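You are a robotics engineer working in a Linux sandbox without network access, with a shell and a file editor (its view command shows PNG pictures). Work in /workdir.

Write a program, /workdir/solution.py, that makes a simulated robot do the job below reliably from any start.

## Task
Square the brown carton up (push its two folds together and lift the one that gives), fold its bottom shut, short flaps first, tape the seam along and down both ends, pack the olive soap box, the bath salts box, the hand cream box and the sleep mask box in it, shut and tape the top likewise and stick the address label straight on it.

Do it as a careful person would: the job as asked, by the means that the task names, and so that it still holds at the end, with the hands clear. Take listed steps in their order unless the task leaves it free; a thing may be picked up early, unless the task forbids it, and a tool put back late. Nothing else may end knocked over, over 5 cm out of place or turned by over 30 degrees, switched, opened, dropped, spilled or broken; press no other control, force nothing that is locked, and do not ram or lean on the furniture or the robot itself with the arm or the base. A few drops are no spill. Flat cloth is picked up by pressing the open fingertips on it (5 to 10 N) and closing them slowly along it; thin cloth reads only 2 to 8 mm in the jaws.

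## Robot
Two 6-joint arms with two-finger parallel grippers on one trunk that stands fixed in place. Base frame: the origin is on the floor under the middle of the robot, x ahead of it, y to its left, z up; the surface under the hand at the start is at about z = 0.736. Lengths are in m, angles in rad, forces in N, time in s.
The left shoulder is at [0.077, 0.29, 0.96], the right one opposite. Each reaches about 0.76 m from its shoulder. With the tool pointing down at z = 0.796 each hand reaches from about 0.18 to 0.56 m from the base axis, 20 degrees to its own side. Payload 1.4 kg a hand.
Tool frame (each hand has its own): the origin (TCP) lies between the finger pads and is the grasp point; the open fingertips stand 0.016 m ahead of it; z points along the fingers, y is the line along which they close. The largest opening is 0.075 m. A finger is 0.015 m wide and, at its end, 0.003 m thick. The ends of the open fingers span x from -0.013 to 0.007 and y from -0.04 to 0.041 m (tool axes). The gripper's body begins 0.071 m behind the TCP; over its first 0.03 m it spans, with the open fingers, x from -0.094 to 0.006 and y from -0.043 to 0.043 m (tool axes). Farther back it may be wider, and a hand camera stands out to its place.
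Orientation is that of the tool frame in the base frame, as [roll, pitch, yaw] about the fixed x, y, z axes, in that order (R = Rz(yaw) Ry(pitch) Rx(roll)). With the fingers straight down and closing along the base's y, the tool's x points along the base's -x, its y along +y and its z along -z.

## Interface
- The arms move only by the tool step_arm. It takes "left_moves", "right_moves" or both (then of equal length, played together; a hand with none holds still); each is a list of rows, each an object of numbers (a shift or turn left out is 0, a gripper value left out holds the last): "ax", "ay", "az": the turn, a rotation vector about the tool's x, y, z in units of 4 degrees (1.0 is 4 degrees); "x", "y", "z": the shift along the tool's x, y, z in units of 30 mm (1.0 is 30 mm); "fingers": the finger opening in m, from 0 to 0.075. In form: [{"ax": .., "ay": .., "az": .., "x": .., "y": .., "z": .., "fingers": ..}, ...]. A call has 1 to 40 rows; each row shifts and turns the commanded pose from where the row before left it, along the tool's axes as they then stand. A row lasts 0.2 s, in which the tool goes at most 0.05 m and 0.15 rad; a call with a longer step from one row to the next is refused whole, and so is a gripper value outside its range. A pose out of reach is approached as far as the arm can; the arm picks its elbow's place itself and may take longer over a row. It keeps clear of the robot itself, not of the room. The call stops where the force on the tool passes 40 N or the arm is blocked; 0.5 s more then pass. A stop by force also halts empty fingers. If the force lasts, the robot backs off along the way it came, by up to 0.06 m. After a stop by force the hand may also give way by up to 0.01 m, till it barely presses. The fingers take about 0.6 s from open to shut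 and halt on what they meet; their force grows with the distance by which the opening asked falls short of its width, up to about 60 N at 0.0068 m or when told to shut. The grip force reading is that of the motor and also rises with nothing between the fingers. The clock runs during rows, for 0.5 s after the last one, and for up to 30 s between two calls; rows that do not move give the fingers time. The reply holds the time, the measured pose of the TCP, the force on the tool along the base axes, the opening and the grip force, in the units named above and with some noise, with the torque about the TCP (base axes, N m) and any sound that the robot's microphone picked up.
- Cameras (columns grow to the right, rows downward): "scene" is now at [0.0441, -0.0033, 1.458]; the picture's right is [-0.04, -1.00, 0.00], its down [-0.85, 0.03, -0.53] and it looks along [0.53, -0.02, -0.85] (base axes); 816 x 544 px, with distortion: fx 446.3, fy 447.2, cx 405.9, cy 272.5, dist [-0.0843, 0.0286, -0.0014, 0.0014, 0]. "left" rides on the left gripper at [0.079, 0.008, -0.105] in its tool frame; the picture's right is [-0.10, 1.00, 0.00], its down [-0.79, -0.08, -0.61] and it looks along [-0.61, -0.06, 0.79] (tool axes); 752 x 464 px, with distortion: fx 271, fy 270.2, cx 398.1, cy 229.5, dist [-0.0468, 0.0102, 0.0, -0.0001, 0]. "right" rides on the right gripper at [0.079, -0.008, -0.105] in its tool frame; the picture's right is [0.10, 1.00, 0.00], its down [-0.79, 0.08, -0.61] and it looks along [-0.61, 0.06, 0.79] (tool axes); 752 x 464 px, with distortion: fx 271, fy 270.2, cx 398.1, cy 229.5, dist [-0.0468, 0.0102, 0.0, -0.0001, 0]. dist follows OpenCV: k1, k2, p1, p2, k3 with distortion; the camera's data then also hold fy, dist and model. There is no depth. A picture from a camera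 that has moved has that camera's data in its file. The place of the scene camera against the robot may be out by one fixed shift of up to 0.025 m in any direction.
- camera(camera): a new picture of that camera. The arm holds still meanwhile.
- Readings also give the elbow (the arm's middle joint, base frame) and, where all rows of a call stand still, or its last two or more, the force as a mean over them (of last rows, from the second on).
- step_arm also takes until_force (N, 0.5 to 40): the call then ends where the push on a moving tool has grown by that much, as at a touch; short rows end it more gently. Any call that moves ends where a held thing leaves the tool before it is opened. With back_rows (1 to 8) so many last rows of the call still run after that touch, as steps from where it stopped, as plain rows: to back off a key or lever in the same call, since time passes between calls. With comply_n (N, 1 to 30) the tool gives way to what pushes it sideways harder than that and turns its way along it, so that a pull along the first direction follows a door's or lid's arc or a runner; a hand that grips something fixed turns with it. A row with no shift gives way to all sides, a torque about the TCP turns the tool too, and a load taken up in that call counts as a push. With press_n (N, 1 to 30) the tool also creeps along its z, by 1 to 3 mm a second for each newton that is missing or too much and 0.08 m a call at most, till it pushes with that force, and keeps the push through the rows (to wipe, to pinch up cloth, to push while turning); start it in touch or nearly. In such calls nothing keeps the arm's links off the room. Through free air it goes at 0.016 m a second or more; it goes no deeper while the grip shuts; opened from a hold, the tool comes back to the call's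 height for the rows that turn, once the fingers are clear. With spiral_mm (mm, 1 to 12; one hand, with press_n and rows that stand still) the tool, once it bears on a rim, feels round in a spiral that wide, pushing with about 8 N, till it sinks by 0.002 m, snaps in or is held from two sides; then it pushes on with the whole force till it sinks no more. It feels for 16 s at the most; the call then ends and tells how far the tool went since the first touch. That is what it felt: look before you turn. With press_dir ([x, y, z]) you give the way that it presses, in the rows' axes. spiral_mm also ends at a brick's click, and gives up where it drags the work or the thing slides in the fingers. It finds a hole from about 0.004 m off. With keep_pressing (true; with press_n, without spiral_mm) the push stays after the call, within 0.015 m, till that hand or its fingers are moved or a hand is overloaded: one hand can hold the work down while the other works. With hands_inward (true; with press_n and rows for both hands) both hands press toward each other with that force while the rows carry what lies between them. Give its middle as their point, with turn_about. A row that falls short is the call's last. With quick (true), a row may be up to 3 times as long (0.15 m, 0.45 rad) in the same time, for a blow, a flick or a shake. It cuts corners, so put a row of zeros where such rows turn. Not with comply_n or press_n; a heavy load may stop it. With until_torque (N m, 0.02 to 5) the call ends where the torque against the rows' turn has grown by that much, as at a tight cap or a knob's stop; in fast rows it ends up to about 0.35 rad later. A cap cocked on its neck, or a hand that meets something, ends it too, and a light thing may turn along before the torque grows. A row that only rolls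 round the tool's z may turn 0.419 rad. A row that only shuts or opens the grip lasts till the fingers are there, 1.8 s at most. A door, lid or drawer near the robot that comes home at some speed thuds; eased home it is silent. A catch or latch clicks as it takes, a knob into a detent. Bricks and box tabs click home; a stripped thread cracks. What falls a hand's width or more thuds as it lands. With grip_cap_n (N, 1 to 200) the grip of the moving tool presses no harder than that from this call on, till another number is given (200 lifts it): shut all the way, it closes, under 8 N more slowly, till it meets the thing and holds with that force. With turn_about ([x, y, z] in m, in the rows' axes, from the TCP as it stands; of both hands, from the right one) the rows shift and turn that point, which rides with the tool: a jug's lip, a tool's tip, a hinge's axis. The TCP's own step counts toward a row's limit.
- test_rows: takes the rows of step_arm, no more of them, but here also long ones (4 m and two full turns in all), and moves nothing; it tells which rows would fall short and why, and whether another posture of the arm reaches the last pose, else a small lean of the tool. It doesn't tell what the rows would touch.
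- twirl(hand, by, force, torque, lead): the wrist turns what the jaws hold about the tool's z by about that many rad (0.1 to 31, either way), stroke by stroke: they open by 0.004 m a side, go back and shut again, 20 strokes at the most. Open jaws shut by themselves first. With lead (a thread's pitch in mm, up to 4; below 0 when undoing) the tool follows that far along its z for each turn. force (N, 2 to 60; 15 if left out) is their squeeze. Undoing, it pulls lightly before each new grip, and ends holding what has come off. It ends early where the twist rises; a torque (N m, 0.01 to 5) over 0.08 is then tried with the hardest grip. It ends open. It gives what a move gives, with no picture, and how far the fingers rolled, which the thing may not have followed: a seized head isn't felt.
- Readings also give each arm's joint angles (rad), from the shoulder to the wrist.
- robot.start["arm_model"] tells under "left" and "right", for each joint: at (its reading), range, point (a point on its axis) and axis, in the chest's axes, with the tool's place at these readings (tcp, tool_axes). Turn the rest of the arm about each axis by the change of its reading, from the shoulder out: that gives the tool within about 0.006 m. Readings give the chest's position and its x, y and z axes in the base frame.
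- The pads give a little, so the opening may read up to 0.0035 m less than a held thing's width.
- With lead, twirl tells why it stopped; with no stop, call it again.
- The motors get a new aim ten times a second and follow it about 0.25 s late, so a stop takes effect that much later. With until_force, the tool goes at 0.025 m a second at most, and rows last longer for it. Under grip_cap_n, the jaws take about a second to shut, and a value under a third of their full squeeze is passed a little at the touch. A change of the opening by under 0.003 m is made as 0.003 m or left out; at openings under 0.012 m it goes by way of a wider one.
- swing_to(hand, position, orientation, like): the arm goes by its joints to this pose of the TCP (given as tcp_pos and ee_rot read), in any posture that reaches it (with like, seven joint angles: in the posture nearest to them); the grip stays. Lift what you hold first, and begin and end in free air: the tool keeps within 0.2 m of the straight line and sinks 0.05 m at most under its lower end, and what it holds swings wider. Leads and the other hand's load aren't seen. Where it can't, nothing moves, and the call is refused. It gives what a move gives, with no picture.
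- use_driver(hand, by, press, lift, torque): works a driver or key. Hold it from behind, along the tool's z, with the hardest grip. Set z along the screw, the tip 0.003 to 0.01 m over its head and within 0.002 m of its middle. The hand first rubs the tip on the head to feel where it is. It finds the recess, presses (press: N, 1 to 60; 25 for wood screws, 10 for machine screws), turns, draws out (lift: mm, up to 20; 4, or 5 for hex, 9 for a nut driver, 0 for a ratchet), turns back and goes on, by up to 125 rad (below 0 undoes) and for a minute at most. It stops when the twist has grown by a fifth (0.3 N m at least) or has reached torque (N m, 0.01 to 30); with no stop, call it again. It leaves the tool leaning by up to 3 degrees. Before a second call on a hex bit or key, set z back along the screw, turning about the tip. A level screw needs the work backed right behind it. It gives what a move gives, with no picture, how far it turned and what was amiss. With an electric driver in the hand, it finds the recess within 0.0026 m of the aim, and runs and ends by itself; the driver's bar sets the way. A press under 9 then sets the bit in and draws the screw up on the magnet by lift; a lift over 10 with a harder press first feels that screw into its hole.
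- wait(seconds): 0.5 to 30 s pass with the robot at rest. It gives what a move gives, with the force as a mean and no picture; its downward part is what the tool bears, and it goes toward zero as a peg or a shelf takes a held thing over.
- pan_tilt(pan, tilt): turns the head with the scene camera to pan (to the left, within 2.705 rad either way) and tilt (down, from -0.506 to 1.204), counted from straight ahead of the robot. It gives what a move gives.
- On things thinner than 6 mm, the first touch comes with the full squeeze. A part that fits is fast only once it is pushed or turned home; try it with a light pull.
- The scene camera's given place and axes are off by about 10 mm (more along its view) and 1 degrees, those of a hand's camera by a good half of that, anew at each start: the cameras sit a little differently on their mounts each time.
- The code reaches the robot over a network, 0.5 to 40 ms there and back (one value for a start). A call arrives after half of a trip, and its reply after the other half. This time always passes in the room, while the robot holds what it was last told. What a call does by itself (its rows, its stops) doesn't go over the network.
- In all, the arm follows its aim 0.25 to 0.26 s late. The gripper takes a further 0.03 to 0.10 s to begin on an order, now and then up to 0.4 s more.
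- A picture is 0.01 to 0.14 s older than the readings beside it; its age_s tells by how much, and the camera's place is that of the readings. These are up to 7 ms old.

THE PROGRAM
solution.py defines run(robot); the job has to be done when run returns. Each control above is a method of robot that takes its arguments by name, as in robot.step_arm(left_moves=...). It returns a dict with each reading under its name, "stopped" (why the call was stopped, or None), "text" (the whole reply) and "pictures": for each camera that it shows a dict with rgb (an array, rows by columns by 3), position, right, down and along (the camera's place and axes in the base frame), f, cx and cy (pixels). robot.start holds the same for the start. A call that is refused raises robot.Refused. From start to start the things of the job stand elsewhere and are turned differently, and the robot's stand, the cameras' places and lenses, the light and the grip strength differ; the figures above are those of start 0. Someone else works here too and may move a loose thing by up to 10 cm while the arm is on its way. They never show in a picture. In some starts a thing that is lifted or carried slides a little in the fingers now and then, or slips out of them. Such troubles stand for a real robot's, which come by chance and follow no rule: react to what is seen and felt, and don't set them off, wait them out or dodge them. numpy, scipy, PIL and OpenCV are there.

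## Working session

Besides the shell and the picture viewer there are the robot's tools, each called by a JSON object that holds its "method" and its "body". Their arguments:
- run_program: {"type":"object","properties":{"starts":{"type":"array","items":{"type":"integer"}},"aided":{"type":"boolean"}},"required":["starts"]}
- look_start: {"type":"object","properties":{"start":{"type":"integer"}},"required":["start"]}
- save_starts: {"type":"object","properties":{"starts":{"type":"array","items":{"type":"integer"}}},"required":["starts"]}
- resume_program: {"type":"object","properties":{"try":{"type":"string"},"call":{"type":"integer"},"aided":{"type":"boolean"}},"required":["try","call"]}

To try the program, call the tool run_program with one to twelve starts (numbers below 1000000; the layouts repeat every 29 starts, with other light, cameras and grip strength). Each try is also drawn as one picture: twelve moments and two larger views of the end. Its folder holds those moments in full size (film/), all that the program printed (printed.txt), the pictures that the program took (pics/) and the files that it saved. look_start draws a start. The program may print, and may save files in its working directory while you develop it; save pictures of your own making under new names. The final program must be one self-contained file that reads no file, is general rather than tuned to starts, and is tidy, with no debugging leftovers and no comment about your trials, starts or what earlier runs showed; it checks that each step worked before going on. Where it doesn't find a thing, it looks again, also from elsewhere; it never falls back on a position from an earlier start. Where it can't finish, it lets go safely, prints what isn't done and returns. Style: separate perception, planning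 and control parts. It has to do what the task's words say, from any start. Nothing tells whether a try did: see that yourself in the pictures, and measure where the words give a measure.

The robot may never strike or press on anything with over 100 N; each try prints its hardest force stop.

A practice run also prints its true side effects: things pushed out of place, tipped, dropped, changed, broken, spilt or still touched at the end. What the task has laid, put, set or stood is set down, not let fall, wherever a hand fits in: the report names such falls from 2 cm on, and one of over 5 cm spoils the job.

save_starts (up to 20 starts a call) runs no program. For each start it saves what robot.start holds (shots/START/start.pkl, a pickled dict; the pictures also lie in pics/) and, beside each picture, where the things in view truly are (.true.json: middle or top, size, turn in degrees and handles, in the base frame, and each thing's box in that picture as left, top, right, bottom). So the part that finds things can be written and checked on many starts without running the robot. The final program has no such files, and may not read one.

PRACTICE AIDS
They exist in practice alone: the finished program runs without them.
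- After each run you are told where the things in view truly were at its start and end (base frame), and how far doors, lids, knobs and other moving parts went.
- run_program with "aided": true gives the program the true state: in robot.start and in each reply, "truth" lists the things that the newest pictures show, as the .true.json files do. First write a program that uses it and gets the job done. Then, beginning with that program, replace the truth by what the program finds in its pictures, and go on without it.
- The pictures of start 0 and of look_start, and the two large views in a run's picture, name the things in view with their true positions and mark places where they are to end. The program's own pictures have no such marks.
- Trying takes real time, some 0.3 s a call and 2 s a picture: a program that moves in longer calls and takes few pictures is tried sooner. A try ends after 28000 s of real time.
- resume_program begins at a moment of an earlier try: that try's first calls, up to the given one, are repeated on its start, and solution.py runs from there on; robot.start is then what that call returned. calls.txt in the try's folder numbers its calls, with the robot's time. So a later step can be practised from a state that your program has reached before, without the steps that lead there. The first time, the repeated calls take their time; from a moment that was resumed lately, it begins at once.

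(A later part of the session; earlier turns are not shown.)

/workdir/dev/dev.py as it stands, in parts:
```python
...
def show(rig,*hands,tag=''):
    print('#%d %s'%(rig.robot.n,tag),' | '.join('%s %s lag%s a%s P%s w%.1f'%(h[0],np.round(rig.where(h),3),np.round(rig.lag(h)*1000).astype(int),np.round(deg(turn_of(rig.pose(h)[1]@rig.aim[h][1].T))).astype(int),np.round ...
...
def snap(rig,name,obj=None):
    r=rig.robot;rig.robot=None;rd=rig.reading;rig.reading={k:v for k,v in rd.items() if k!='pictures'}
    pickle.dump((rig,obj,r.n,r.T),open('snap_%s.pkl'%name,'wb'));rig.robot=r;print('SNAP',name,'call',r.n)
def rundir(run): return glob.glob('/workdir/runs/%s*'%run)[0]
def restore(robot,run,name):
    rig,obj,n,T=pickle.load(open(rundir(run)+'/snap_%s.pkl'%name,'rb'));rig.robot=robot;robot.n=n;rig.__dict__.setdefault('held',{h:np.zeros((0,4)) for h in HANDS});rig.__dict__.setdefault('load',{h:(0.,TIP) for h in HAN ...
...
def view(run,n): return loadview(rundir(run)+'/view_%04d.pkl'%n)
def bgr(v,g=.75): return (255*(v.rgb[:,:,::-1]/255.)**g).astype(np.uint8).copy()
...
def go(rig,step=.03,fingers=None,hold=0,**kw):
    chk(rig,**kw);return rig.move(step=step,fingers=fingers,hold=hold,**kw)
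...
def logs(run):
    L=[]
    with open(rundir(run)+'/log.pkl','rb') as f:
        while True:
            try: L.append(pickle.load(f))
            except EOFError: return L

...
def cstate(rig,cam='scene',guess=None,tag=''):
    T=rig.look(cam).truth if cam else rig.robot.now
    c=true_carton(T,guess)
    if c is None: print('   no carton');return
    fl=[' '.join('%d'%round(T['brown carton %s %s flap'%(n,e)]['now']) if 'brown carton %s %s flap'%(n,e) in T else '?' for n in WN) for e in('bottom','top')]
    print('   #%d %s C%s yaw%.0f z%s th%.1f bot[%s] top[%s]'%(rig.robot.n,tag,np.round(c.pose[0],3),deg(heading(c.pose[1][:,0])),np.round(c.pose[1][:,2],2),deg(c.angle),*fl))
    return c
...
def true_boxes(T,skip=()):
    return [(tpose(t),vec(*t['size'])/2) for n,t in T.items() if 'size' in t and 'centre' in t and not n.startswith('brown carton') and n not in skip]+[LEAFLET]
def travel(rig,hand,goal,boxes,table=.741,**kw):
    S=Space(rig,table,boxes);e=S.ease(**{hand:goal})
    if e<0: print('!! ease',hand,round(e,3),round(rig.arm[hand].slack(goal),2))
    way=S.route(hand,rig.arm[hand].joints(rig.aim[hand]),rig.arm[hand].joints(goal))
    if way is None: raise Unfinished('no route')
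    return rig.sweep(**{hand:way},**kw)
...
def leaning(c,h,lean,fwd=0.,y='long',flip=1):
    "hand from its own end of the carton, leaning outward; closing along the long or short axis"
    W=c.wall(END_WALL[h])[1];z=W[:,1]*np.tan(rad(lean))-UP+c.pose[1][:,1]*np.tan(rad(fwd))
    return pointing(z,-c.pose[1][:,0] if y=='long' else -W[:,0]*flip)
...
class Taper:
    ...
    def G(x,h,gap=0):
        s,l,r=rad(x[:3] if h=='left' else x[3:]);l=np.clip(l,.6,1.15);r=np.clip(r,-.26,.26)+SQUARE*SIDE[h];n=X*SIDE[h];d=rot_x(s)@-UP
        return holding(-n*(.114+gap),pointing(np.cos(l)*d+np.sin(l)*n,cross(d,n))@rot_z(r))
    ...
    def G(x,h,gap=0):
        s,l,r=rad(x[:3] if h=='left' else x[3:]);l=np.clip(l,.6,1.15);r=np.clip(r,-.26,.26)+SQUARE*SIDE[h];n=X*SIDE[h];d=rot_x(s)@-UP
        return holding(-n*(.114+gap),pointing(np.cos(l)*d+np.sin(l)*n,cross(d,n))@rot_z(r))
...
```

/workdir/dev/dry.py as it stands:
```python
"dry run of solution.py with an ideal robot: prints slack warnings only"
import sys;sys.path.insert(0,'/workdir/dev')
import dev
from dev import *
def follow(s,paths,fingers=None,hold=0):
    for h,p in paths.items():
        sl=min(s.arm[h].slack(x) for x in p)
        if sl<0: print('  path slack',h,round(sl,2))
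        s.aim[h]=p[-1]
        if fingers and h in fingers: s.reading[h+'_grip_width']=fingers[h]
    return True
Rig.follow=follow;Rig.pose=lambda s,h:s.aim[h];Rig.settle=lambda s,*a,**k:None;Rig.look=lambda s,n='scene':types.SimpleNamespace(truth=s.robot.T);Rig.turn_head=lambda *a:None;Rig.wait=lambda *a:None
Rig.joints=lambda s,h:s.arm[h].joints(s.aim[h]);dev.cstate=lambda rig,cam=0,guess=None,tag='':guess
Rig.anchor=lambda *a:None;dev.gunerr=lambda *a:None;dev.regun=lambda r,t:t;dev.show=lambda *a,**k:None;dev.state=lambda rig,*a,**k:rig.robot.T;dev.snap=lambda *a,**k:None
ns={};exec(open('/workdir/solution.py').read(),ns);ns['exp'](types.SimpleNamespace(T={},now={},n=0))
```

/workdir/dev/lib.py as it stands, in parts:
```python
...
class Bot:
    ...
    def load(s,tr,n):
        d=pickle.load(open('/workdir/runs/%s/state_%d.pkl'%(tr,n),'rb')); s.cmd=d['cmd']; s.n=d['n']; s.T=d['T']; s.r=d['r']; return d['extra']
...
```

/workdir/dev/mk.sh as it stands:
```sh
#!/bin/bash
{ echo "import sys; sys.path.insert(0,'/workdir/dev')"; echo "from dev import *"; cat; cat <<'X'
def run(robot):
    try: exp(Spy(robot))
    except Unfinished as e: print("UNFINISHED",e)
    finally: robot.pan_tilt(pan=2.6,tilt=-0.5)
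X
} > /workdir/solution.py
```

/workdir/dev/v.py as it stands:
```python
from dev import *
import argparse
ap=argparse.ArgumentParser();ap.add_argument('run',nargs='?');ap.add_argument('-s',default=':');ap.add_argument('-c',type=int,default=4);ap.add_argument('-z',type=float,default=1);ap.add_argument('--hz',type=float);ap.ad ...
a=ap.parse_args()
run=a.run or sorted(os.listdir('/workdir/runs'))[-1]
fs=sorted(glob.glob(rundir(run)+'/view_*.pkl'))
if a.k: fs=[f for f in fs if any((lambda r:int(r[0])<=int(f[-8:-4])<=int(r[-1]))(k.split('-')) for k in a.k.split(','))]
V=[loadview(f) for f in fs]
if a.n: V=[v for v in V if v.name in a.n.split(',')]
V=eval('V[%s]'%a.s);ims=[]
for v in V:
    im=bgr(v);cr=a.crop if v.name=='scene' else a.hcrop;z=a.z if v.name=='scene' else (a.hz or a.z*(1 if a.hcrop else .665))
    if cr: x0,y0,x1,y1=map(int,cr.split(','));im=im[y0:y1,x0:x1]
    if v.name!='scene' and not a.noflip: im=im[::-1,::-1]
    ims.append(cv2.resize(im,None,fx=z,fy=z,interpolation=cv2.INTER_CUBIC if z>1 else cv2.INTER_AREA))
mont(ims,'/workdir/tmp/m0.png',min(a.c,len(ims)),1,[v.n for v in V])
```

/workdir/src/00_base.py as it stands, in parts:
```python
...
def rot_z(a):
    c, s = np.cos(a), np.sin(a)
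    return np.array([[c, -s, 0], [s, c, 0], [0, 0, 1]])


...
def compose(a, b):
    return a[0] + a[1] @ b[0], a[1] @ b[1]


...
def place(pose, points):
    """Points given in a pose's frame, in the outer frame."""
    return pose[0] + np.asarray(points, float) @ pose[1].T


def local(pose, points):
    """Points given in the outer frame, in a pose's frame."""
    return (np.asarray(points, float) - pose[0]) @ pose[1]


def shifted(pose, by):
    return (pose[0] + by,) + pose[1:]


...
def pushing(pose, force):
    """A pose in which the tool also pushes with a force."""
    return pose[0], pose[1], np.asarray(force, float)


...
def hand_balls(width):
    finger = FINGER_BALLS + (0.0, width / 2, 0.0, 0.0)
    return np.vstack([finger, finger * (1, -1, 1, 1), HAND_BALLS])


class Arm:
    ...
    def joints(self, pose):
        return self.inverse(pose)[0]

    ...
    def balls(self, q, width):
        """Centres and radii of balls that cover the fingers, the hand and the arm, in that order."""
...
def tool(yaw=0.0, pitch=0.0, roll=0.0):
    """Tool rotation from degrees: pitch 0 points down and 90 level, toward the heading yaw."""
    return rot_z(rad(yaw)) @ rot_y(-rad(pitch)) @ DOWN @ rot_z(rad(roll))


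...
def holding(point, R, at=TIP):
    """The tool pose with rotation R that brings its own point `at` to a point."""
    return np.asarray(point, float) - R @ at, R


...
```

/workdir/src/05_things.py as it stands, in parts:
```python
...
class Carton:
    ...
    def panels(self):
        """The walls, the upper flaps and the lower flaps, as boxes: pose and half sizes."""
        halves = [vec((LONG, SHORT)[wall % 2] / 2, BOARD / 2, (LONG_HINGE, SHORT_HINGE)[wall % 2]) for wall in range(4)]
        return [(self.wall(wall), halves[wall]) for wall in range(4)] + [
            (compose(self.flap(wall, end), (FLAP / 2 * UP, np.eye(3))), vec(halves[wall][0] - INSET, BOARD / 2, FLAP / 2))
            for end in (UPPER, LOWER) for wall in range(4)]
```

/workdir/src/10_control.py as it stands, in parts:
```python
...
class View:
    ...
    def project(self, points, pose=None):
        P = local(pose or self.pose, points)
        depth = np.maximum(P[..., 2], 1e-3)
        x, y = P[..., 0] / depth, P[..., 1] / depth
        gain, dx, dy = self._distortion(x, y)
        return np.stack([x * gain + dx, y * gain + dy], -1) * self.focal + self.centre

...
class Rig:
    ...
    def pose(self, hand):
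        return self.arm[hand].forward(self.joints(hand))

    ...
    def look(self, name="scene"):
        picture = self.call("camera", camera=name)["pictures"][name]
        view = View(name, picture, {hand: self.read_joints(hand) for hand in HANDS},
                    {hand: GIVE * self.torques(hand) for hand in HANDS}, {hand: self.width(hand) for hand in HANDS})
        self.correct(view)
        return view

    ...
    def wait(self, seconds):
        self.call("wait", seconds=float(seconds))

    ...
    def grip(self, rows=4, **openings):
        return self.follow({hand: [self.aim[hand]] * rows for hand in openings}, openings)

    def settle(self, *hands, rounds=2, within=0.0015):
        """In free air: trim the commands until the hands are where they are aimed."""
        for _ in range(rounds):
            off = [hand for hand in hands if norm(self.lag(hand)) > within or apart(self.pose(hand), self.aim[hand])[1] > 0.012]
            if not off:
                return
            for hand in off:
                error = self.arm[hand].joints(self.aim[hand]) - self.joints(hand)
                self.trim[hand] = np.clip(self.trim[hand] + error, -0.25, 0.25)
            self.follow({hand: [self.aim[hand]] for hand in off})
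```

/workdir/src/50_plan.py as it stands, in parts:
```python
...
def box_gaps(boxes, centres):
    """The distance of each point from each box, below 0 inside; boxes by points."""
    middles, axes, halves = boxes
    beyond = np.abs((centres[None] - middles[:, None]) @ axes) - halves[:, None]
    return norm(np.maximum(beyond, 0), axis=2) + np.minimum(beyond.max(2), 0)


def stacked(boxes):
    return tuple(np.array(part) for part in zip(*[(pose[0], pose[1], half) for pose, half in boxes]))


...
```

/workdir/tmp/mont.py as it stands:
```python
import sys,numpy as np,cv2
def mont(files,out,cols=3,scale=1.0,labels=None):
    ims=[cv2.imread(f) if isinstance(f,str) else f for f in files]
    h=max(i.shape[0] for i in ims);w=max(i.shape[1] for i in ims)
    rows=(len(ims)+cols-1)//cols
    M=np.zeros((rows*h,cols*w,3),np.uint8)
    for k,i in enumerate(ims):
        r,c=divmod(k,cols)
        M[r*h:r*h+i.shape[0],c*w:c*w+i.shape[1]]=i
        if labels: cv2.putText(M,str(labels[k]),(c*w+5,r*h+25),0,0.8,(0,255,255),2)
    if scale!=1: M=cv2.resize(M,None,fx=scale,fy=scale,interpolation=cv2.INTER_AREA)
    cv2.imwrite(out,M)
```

View /workdir/tmp/m0.png

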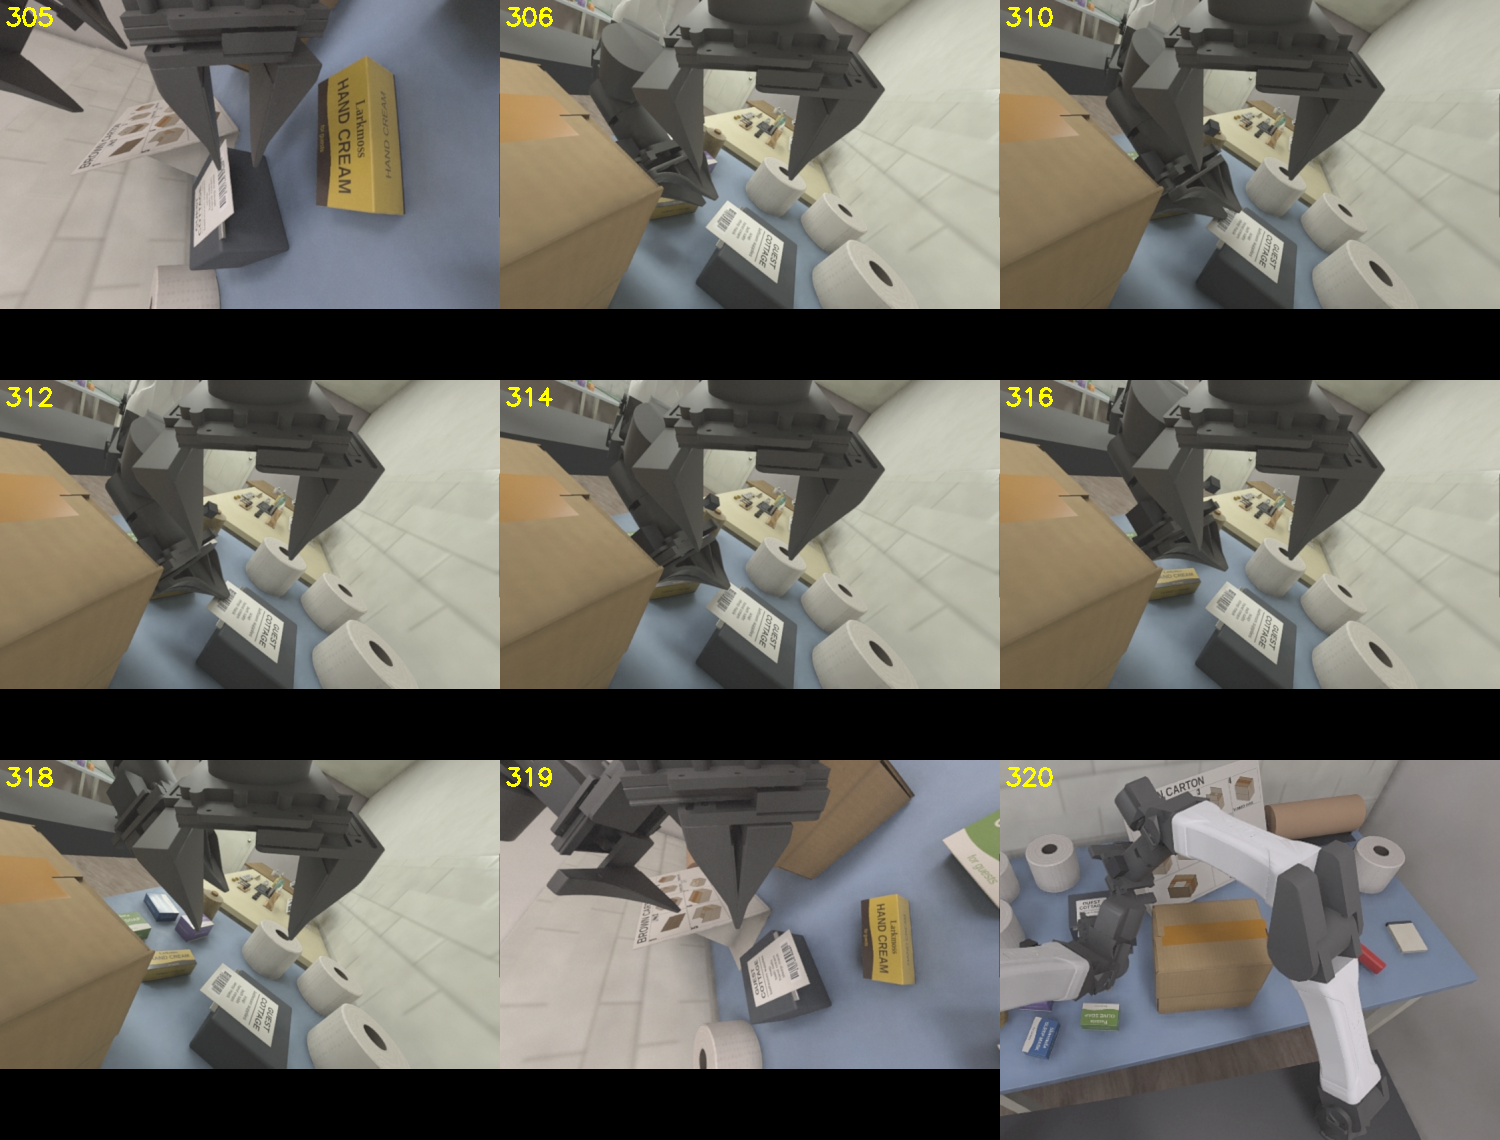

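```bash
cd /workdir && python3 - <<'E'
import sys; sys.path.insert(0,'/workdir/dev')
from dev import *
ims=[]
for n in (305,306,310,312,314,319):
    v=view('056',n);p=v.project(vec(.57,.067,.816)).astype(int);im=cv2.copyMakeBorder(bgr(v),99,99,99,99,0)[p[1]+99-60:p[1]+99+60,p[0]+99-60:p[0]+99+60][::-1,::-1];ims.append(cv2.resize(im,None,fx=4,fy=4,interpolation=cv2.INTER_CUBIC))
mont(ims,'/workdir/tmp/m0.png',3,1,[305,306,310,312,314,319])
def sg(h,q):
    c,r=NOMINAL[h].balls(q,0);n=len(hand_balls(0));D=cdist(c[:n+2],c[n+3:n+10])-r[:n+2,None]-r[n+3:n+10];return np.round(D[:n-3].min()*1000),np.round(D[n-3:n].min()*1000),np.round(D[n:].min()*1000)
for l in logs('056'): print(l['n'],np.round(deg(l['q']['left'])),np.round(deg(l['q']['left']-NOMINAL['left'].joints(l['sent']['left'])),1),sg('left',l['q']['left']))
for r in sorted(os.listdir('runs')):
    try: L=logs(r)
    except Exception: continue
    Q=np.array([l['q'][h] for l in L for h in HANDS]);print(r[:3],np.round(deg([Q[:,3].min(),Q[:,3].max()])),end='; ')
E
```

```text
299 [ 23.  64.  63.  53.  48. 111.] [ 0.2  0.7  0.3 -0.5 -0.3  0.3] (np.float64(52.0), np.float64(5.0), np.float64(7.0))
300 [ 23.  64.  63.  53.  48. 111.] [ 0.2  0.7  0.3 -0.5 -0.3  0.3] (np.float64(52.0), np.float64(5.0), np.float64(7.0))
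301 [ 44.  44. 117. -43. 129. -69.] [-0.1 -0.8 -0.3  0.3  0.   0.5] (np.float64(54.0), np.float64(5.0), np.float64(7.0))
302 [ 44.  43. 118. -43. 129. -69.] [-0.1  0.3 -0.4  0.1 -0.   0.6] (np.float64(54.0), np.float64(5.0), np.float64(7.0))
303 [ 44.  43. 118. -43. 129. -70.] [-0.1  1.2 -0.2 -0.4 -0.1  0.1] (np.float64(54.0), np.float64(5.0), np.float64(7.0))
304 [ 44.  43. 118. -43. 129. -70.] [-0.1  1.2 -0.2 -0.4 -0.1  0.1] (np.float64(54.0), np.float64(5.0), np.float64(7.0))
307 [ 41.  45. 111. -41. 126. -72.] [ 0.5 -0.9  0.8 -0.8  0.7  0.2] (np.float64(56.0), np.float64(5.0), np.float64(7.0))
308 [ 41.  46. 110. -41. 126. -72.] [ 0.5 -1.8  0.7 -1.1  0.6 -0.2] (np.float64(56.0), np.float64(5.0), np.float64(7.0))
309 [ 41.  46. 110. -42. 127. -72.] [ 0.6 -2.   0.4 -2.4  1.1 -0.6] (np.float64(55.0), np.float64(5.0), np.float64(7.0))
311 [ 41.  47. 110. -40. 127. -71.] [ 0.6 -1.4  0.2 -0.7  1.  -0.1] (np.float64(55.0), np.float64(5.0), np.float64(7.0))
313 [ 41.  44. 112. -37. 127. -70.] [-0.1  1.  -0.3 -0.3 -0.  -0.4] (np.float64(55.0), np.float64(5.0), np.float64(7.0))
315 [ 42.  37. 115. -29. 128. -69.] [-0.6  2.4  0.   1.4 -0.1 -0.3] (np.float64(55.0), np.float64(5.0), np.float64(7.0))
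317 [ 46.  20. 117. -13. 131. -67.] [-0.1  1.5  0.7  1.5 -0.6 -0.9] (np.float64(53.0), np.float64(5.0), np.float64(7.0))Traceback (most recent call last):
  File "<stdin>", line 13, in <module>
TypeError: list indices must be integers or slices, not str
```

View /workdir/tmp/m0.png

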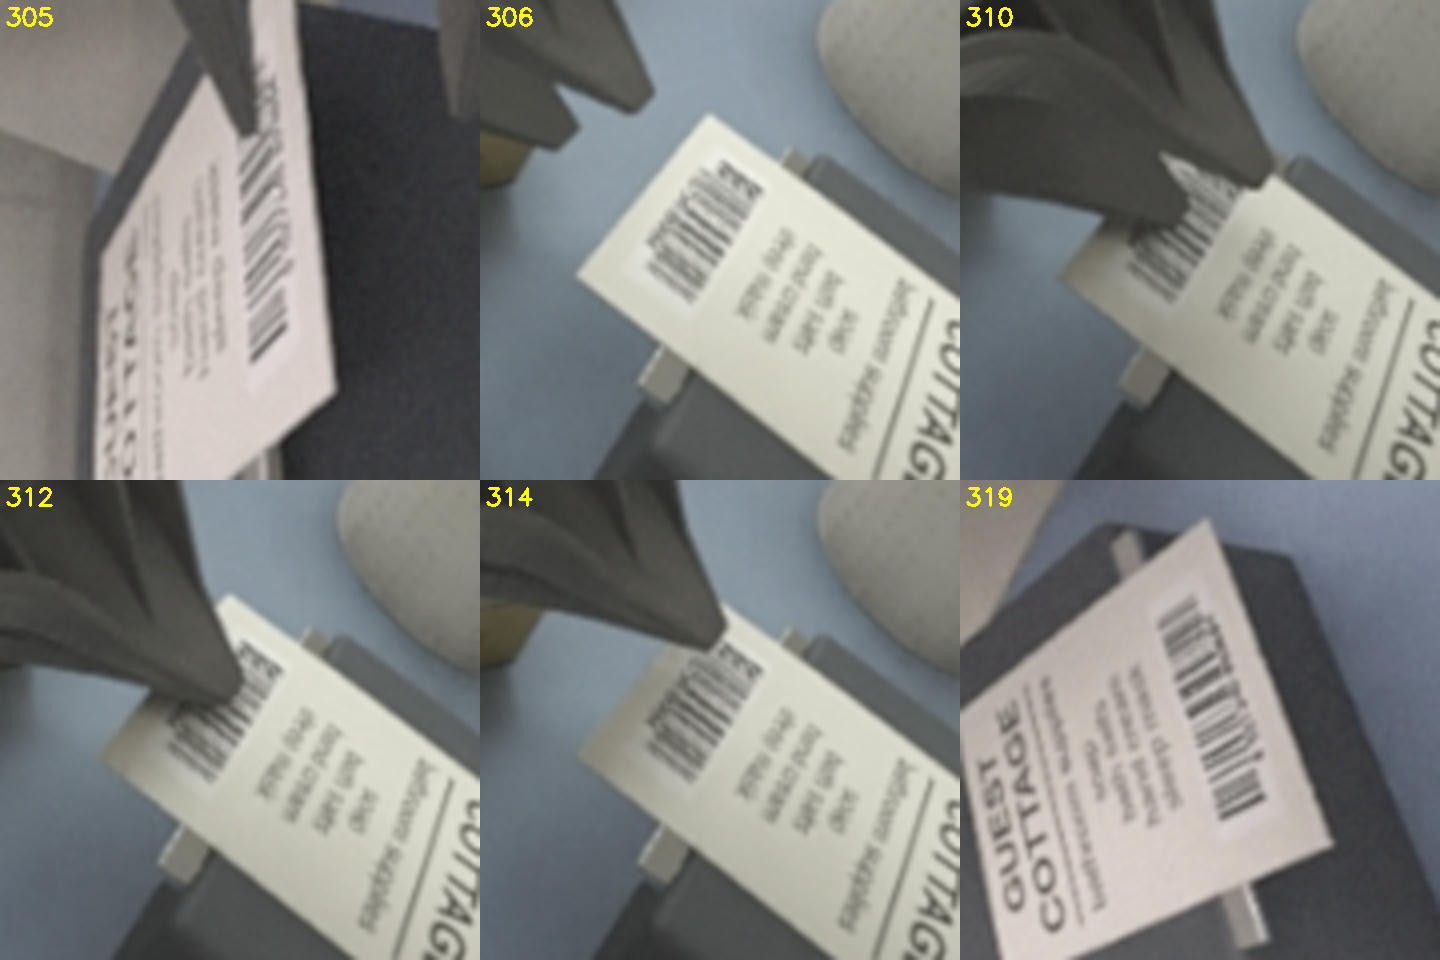

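```bash
cd /workdir && ls runs/056_start14/film; tail -26 runs/056_start14/calls.txt | tr '\n' ';'; python3 - <<'E'
import sys; sys.path.insert(0,'/workdir/dev')
from dev import *
fs=sorted(glob.glob('runs/056_start14/film/*'));ims=[cv2.imread(f) for f in fs[-3:-1]];print(ims[0].shape)
mont(ims,'/workdir/tmp/m0.png',2,1,[0,1])
E
```

```text
00_565s.png
01_565s.png
02_565s.png
03_565s.png
04_565s.png
05_565s.png
06_595s.png
07_595s.png
08_595s.png
09_595s.png
10_598s.png
11_598s.png
296 565.6 s step_arm;297 565.2 s camera;298 565.2 s camera;299 566.8 s step_arm;300 571.4 s step_arm;301 580.0 s step_arm;302 580.8 s step_arm;303 581.5 s step_arm;304 585.9 s step_arm;305 585.9 s camera;306 585.9 s camera;307 587.3 s step_arm;308 588.0 s step_arm;309 588.8 s step_arm;310 588.8 s camera;311 590.4 s step_arm;312 590.4 s camera;313 591.6 s step_arm;314 591.7 s camera;315 593.4 s step_arm;316 593.5 s camera;317 595.2 s step_arm;318 595.2 s camera;319 595.3 s camera;320 595.3 s camera;321 598.2 s pan_tilt;(400, 640, 3)
```

View /workdir/tmp/m0.png

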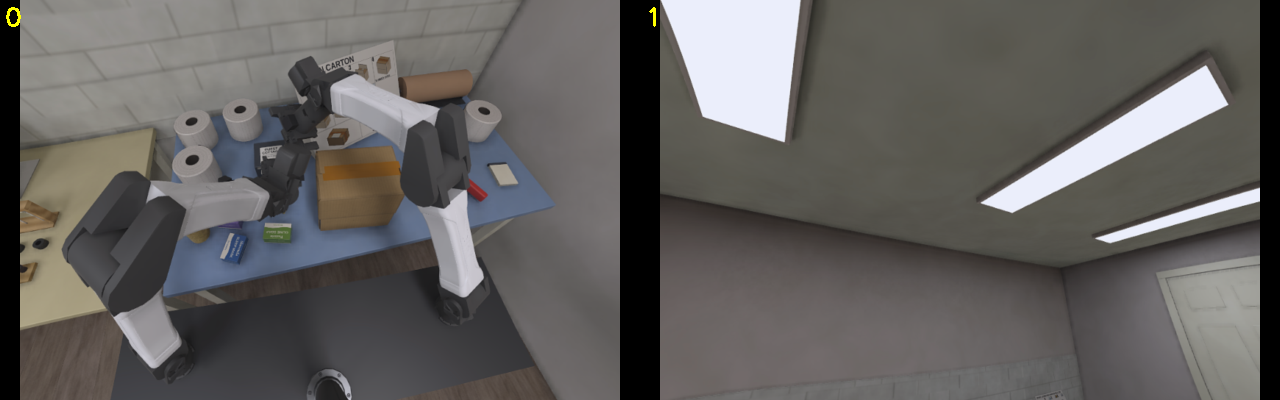

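```bash
cd /workdir && grep -l "leant" runs/*/printed.txt; grep -h "leant" runs/*/printed.txt | cut -c1-200; python3 - <<'E'
import sys; sys.path.insert(0,'/workdir/dev')
from dev import *
rig,(F,c),n,T=pickle.load(open(rundir('056')+'/snap_label.pkl','rb'))
ims=[]
for n in (312,314,316,318):
    v=view('056',n);B={h:rig.arm[h].balls(v.joints[h],v.widths[h]) for h in HANDS}
    D=cdist(B['left'][0],B['right'][0])-B['left'][1][:,None]-B['right'][1];G=box_gaps(stacked(c.panels()),B['left'][0])-B['left'][1];O=box_gaps(stacked(true_boxes(T,['address label','label feeder'])),B['left'][0])-B['left'][1]
    print(n,D.min(),np.unravel_index(D.argmin(),D.shape),G.min(),np.unravel_index(G.argmin(),G.shape),O.min(),len(B['left'][1]))
    ims.append(cv2.resize(bgr(v,.55)[::-1,::-1][:400,:400],None,fx=1.9,fy=1.9))
print(deg(rig.trim['left']))
mont(ims[1:3],'/workdir/tmp/m0.png',2,1,[314,316])
E
```

```text
runs/048_start14/printed.txt
runs/056_start14/printed.txt
  #257 right hand out of reach, approached as far as the arm can: row 1 (row 1: the arm would meet the other arm; short by 0.006 m and 0.017 rad) | the left forearm leant on something, up to 6 N
  #258 the left forearm leant on something, up to 5 N
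  #315 the left forearm leant on something, up to 4 N
  #317 the left forearm leant on something, up to 7 N
312 0.015306610963619453 (np.int64(40), np.int64(9)) 0.0238907361916965 (np.int64(3), np.int64(40)) 0.04222323393506887 54
314 0.008073744968365666 (np.int64(40), np.int64(9)) 0.029752364428398785 (np.int64(3), np.int64(40)) 0.0524789000083908 54
316 0.0024475021975926686 (np.int64(40), np.int64(9)) 0.0367026867413357 (np.int64(3), np.int64(20)) 0.07430195434377007 54
318 -0.005526713375787605 (np.int64(9), np.int64(9)) 0.03827063167519458 (np.int64(3), np.int64(20)) 0.15809206681652932 54
[-0.23    0.9341 -0.2493  0.6332 -0.2074  0.5119]
```

View /workdir/tmp/m0.png

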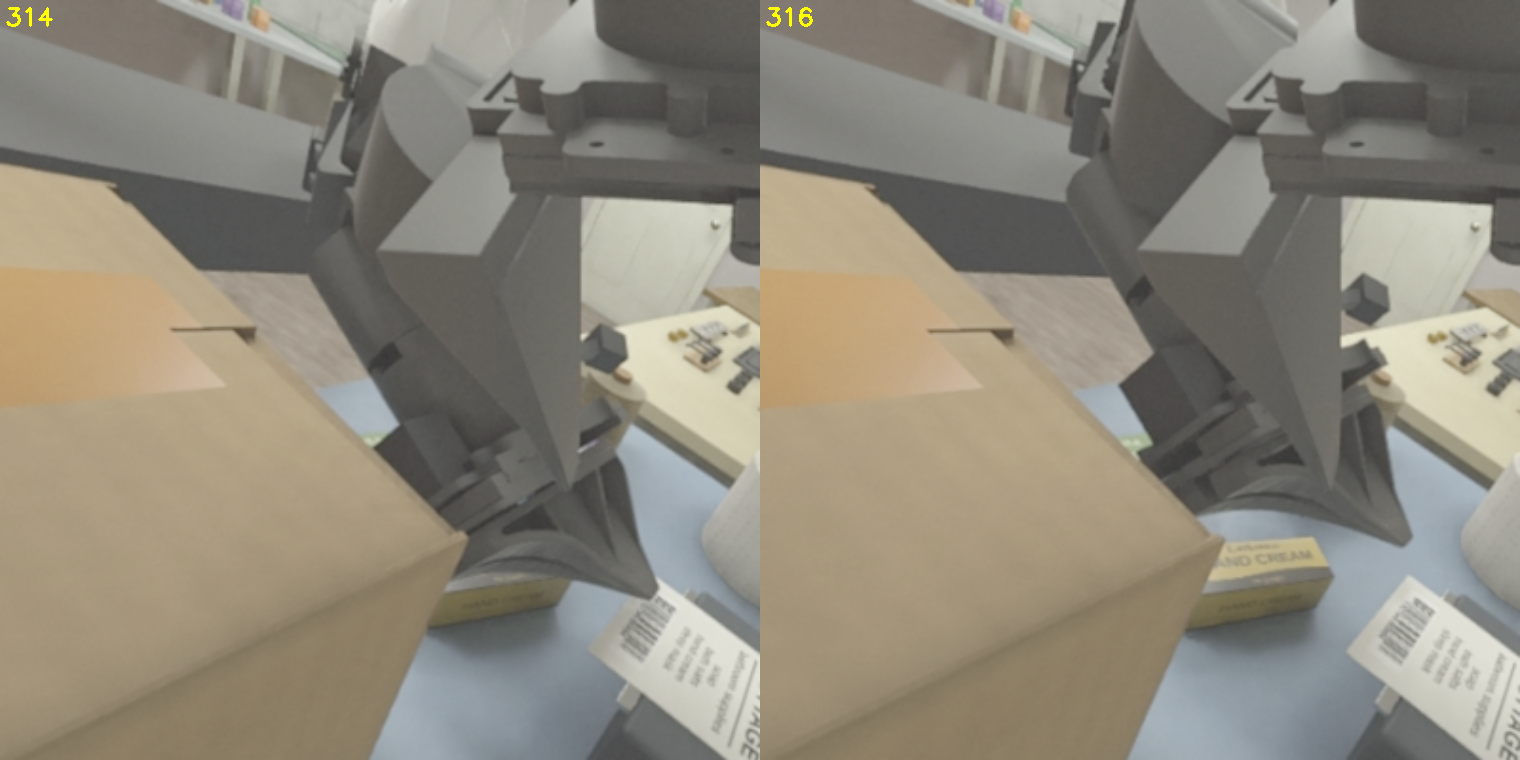

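```bash
cd /workdir && python3 - <<'E'
import re
s=open('src/10_control.py').read()
s=s.replace("""                self.trim[hand] = np.clip(self.trim[hand] + error, -0.25, 0.25)
""","""                self.trim[hand], self.lead[hand] = np.clip(self.trim[hand] + error, -0.25, 0.25), self.lead[hand] + 3 * error
""")
open('src/10_control.py','w').write(s)
E
dev/mk.sh <<'E'
def exp(robot):
    rig,(F,c)=restore(robot,'049','lying');table=F[0][2]
    for h in HANDS: rig.trim[h]*=0
    c=cstate(rig,'scene',c);l=robot.T['address label'];O=true_boxes(robot.T,['address label'])+c.panels()
    L=(vec(*l['centre']),rot_z(rad(l['yaw']+90)))
    def lab(cam=None):
        T=rig.look(cam).truth if cam else robot.now;t=T.get('address label');show(rig,'left')
        if t: print('    label',t['centre'],t['yaw'],t.get('tilt'),t['size'],t['foot_top_z'],np.round(local(rig.pose('left'),t['centre'])*1000))
    P=compose(L,holding((-.057+.018,0,-.003),tool(0,65,90)))
    rig.grip(left=.036,right=.075)
    travel(rig,'right',(vec(.3,-.3,1.05),tool(0,30)),O)
    travel(rig,'left',shifted(P,vec(-.035,0,.005)),O);show(rig,'left');rig.settle('left');lab()
    go(rig,left=P,step=.01);lab('left');rig.grip(left=0);lab('left')
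    go(rig,left=shifted(P,vec(-.005,0,.02)),step=.008);lab('left')
    go(rig,left=shifted(P,vec(-.02,0,.06)),step=.008);lab('left')
    go(rig,left=shifted(P,vec(-.06,0,.14)),step=.015);lab('left');lab('scene')
    snap(rig,'label',(F,c))
E
```

```text
(no output)
```

{"method": "resume_program", "body": {"try": "049_start14", "call": 297, "aided": true}}

```text
start 14: the program ran to its end; ended at 592 s after 18 calls; force stops 0; side effects: supply label is still touched; picture: runs/057_start14/film.png
truly, at the start (base frame, m): brown carton middle [0.415, -0.135, 0.743], turned -92.0 degrees; olive soap box middle [0.365, 0.076, 0.757], turned 79.0 degrees; brown carton inside top [0.371, -0.133, 0.824], turned -92.0 degrees; bath salts box middle [0.437, 0.221, 0.763], turned 77.0 degrees; hand cream box middle [0.474, 0.082, 0.757], turned 60.0 degrees; sleep mask box middle [0.337, 0.208, 0.755], turned 159.0 degrees; address label middle [0.608, 0.067, 0.816], turned -90.0 degrees; brown carton left bottom flap middle [0.329, -0.101, 0.749], turned to 0.0 degrees (shut 90.0, open 0.0); brown carton front bottom flap middle [0.324, -0.131, 0.743], turned to 0.0 degrees (shut 90.0, open 0.0); brown carton left wall middle [0.416, -0.104, 0.749], turned to 2.0 degrees (shut 90.0, open 0.0); brown carton back bottom flap middle [0.318, -0.291, 0.752], turned to 0.0 degrees (shut 90.0, open 0.0); brown carton back wall middle [0.409, -0.294, 0.752], turned to 178.0 degrees (shut 90.0, open 0.0); brown carton left top flap middle [0.504, -0.108, 0.749], turned to 0.0 degrees (shut 90.0, open 0.0); twine spool middle [0.407, 0.32, 0.786], turned -87.0 degrees; brown carton front top flap middle [0.507, -0.138, 0.743], turned to 0.0 degrees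 (shut 90.0, open 0.0); brown carton back top flap middle [0.5, -0.298, 0.752], turned to 0.0 degrees (shut 90.0, open 0.0)
truly, at the end (base frame, m): brown carton middle [0.35, -0.161, 0.872], turned -94.0 degrees; olive soap box middle [0.365, 0.076, 0.757], turned 79.0 degrees; brown carton inside top [0.431, -0.167, 0.917], turned -94.0 degrees; bath salts box middle [0.437, 0.221, 0.763], turned 77.0 degrees; hand cream box middle [0.474, 0.082, 0.757], turned 60.0 degrees; sleep mask box middle [0.337, 0.208, 0.755], turned 159.0 degrees; address label middle [0.539, 0.068, 0.933], turned -90.0 degrees; brown carton left wall middle [0.44, -0.058, 0.872], turned to 87.6 degrees (shut 90.0, open 0.0); brown carton right bottom flap middle [0.428, -0.241, 0.919], turned to 89.9 degrees (shut 90.0, open 0.0); brown carton front bottom flap middle [0.391, -0.164, 0.923], turned to 90.2 degrees (shut 90.0, open 0.0); brown carton right wall middle [0.423, -0.282, 0.872], turned to 87.6 degrees (shut 90.0, open 0.0); brown carton left top flap middle [0.439, -0.06, 0.785], turned to 1.5 degrees (shut 90.0, open 0.0); label feeder middle [0.634, 0.067, 0.778], turned -90.0 degrees; brown carton back bottom flap middle [0.472, -0.176, 0.923], turned to 90.2 degrees (shut 90.0, open 0.0); brown carton back wall middle [0.513, -0.179, 0.872], turned to 92.4 degrees (shut 90.0, open 0.0); brown carton right top flap middle [0.423, -0.281, 0.785], turned to 1.5 degrees (shut 90.0, open 0.0)
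truly, parts that move: brown carton left bottom flap turns from 90 (shut) to 0 (open) degrees: 0 at the start, 0 to 89.9 on the way, 89.9 at the end; brown carton front bottom flap turns from 90 (shut) to 0 (open) degrees: 0 at the start, 0 to 90.2 on the way, 90.2 at the end; brown carton left wall turns from 90 (shut) to 0 (open) degrees: 2 at the start, 2 to 87.6 on the way, 87.6 at the end; brown carton back bottom flap turns from 90 (shut) to 0 (open) degrees: 0 at the start, 0 to 90.2 on the way, 90.2 at the end; brown carton back wall turns from 90 (shut) to 0 (open) degrees: 178 at the start, 92.4 to 178 on the way, 92.4 at the end; brown carton left top flap turns from 90 (shut) to 0 (open) degrees: 0 at the start, 0 to 1.5 on the way, 1.5 at the end; brown carton front top flap turns from 90 (shut) to 0 (open) degrees: 0 at the start, 0 to 0.8 on the way, 0.8 at the end; brown carton back top flap turns from 90 (shut) to 0 (open) degrees: 0 at the start, 0 to 1.2 on the way, 1.2 at the end
   #298  C[ 0.431 -0.17   0.872] yaw-94 z[0. 0. 1.] th87.6 bot[? 90 ? 90] top[? 2 1 2]
#301  l [0.532 0.073 0.819] lag[-2  0  0] a[0 0 0] P[1 0 0] w36.3
#303  l [0.535 0.072 0.818] lag[ 1 -1 -1] a[0 0 0] P[0 0 0] w36.3
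    label [0.608, 0.067, 0.817] -90.0 0 [0.076, 0.114, 0.0] [0.816, 0.817] [ 1. 30. 83.]
#305  l [0.568 0.072 0.815] lag[-1 -1  1] a[0 0 0] P[ 1  0 -1] w36.3
    label [0.608, 0.067, 0.817] -90.0 0 [0.076, 0.114, 0.0] [0.816, 0.817] [ 1. 18. 51.]
#307  l [0.571 0.071 0.82 ] lag[ 2 -2  6] a[ 0 -1  0] P[ 1  0 -1] w0.4
    label [0.609, 0.067, 0.824] -90.0 0 [0.076, 0.114, 0.0] [0.816, 0.832] [ 2. 19. 49.]
#309  l [0.563 0.074 0.836] lag[-1  1  2] a[0 0 0] P[ 2  0 -1] w0.4
    label [0.602, 0.072, 0.832] -90.0 15 [0.076, 0.114, 0.0] [0.816, 0.847] [ 4. 13. 53.]
#311  l [0.549 0.072 0.875] lag[ 0 -1  1] a[0 0 0] P[0 0 0] w0.4
    label [0.58, 0.069, 0.853] -91.0 38 [0.076, 0.114, 0.0] [0.82, 0.886] [ 3. -6. 53.]
#313  l [0.509 0.071 0.956] lag[ 0 -2  2] a[0 0 0] P[ 2  0 -1] w0.4
    label [0.539, 0.068, 0.933] -90.0 38 [0.076, 0.114, 0.0] [0.901, 0.966] [ 3. -8. 53.]
#314  l [0.509 0.071 0.956] lag[ 0 -2  2] a[0 0 0] P[ 2  0 -1] w0.4
    label [0.539, 0.068, 0.933] -90.0 38 [0.076, 0.114, 0.0] [0.9, 0.966] [ 3. -8. 53.]
SNAP label call 314
```

```bash
cd /workdir && python3 dev/v.py -c 3 --hcrop 200,60,600,400 --hz 1.2 --crop 150,80,450,340 -z 1.6
```

```text
(no output)
```

View /workdir/tmp/m0.png

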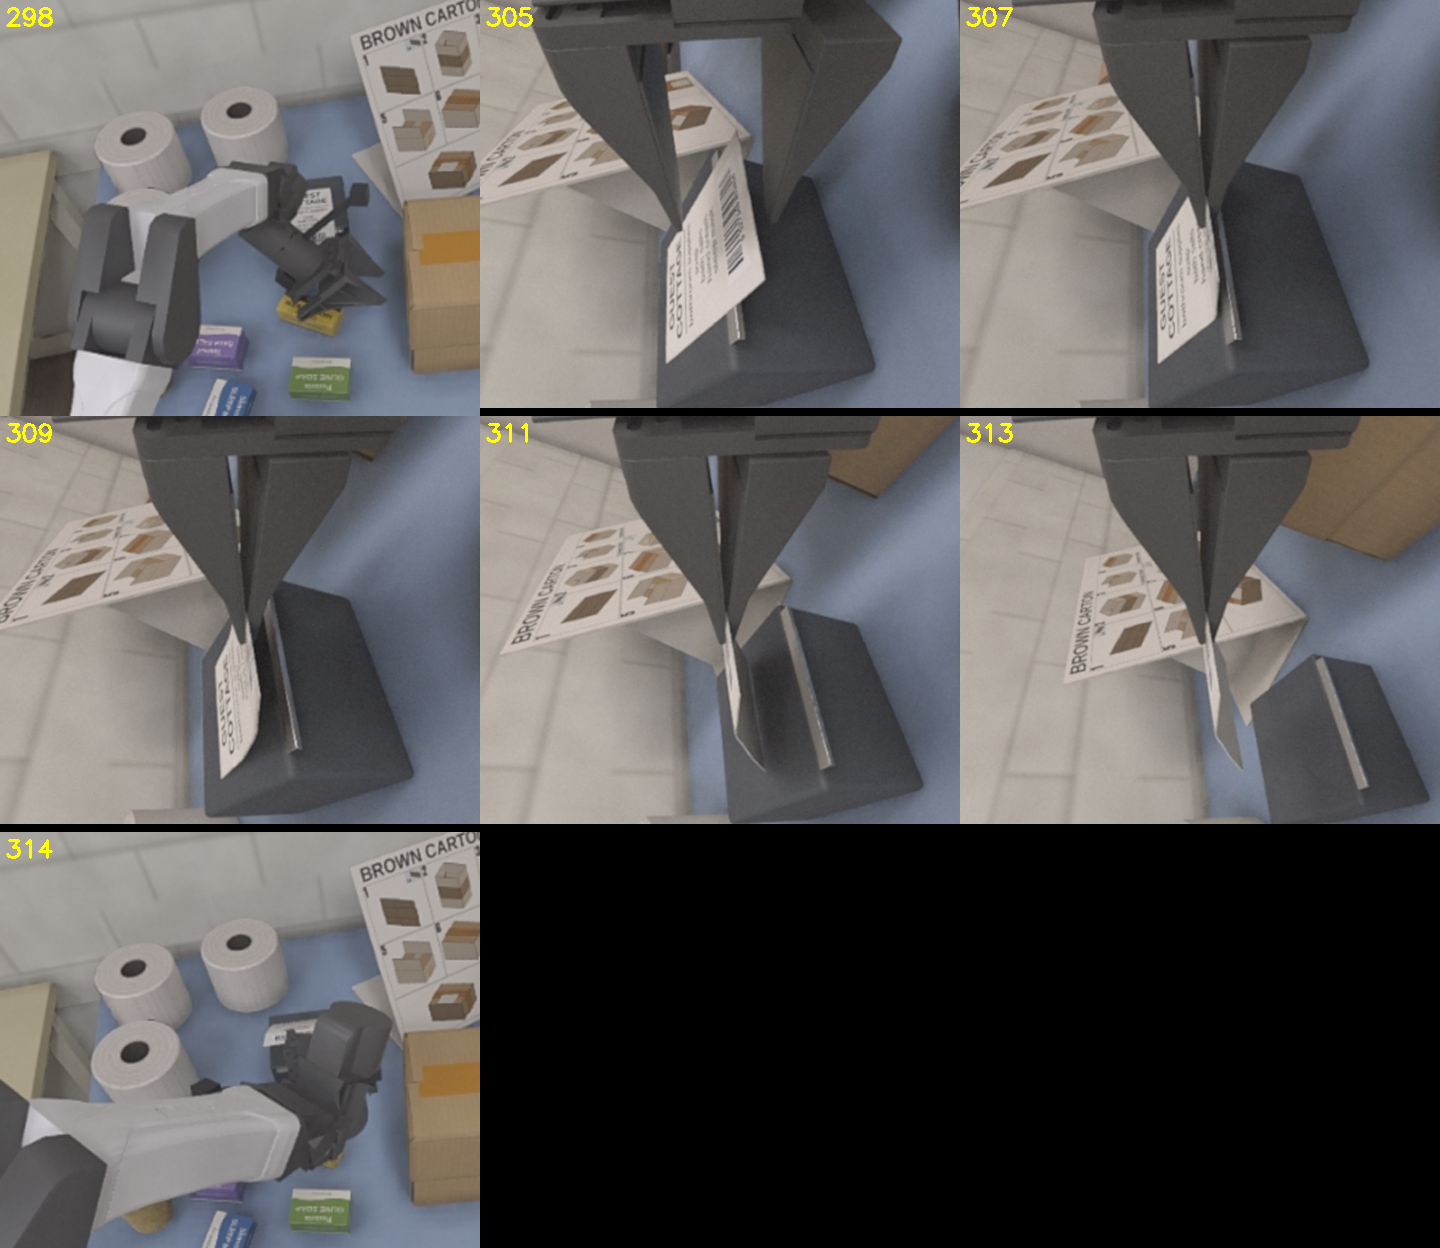

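```bash
cd /workdir && dev/mk.sh <<'E'
def exp(robot):
    rig,(F,c)=restore(robot,'057','label');table=F[0][2]
    O=true_boxes(robot.T,['address label'])+c.panels()
    def lab(cam=None):
        T=rig.look(cam).truth if cam else robot.now;t=T.get('address label');show(rig)
        if t: print('    label',np.round(local(c.pose,t['centre']),3),t['yaw'],t.get('tilt'),t['foot_top_z'],[k for k in t if k not in('name','centre','size','yaw','tilt','foot_top_z','box')])
    L=compose(c.pose,(vec(0,-.035,.0525),np.eye(3)))
    P=lambda x,z:compose(L,holding((x,0,z),tool(0,60,90)))
    D=lambda x,z,N=0:pushing(holding(place(L,(x,0,z)),leaning(c,'right',25,0,'short')),-N*UP)
    rig.trim['left']*=0;travel(rig,'left',P(-.013,.1),O);rig.settle('left');lab('scene')
    travel(rig,'right',D(.1,.06)[:2],O,fingers=dict(right=.045));rig.settle('right')
    go(rig,left=P(-.013,.062),step=.01);lab()
    go(rig,left=P(-.029,.04),step=.01);lab()
    go(rig,left=P(-.038,.012),step=.01);lab('left')
    go(rig,right=[D(.04,.02),D(.04,0),D(.04,0,7)],step=.015);lab('scene')
    go(rig,right=[D(.04,.01),D(.015,.01),D(.015,0),D(.015,0,7)],step=.015);lab()
    rig.grip(left=.014);lab('left')
    go(rig,left=P(-.075,.018),step=.008);lab('left')
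    go(rig,left=P(-.13,.06),step=.02);lab('left')
    x0=.015
    for x in (-.01,-.03,-.05): go(rig,right=[D(x0,.01),D(x,.01),D(x,0),D(x,0,7)],step=.015);x0=x;lab()
    go(rig,right=[D(x0,.02),D(.12,.08)]);lab('left');lab('scene');rig.wait(10);lab('right')
E
python3 dev/dry.py | grep -v label
```

```text
!! ease left -0.005 -0.05
  path slack left -0.05
!! slack left -0.05 [ 0.399 -0.141  0.995] [  45.   21.  100.   10.   49. -120.]
  path slack left -0.05
!! slack left -0.07 [ 0.4   -0.125  0.973] [  43.   21.  105.    6.   48. -122.]
  path slack left -0.07
!! slack left -0.09 [ 0.4   -0.116  0.945] [  42.   22.  110.    1.   47. -122.]
  path slack left -0.09
  path slack left -0.09
!! slack left -0.17 [ 0.403 -0.079  0.951] [  38.   18.  114.    4.   44. -127.]
  path slack left -0.17
!! slack left -0.32 [ 0.407 -0.024  0.993] [  30.    9.  113.   20.   39. -136.]
  path slack left -0.32
```

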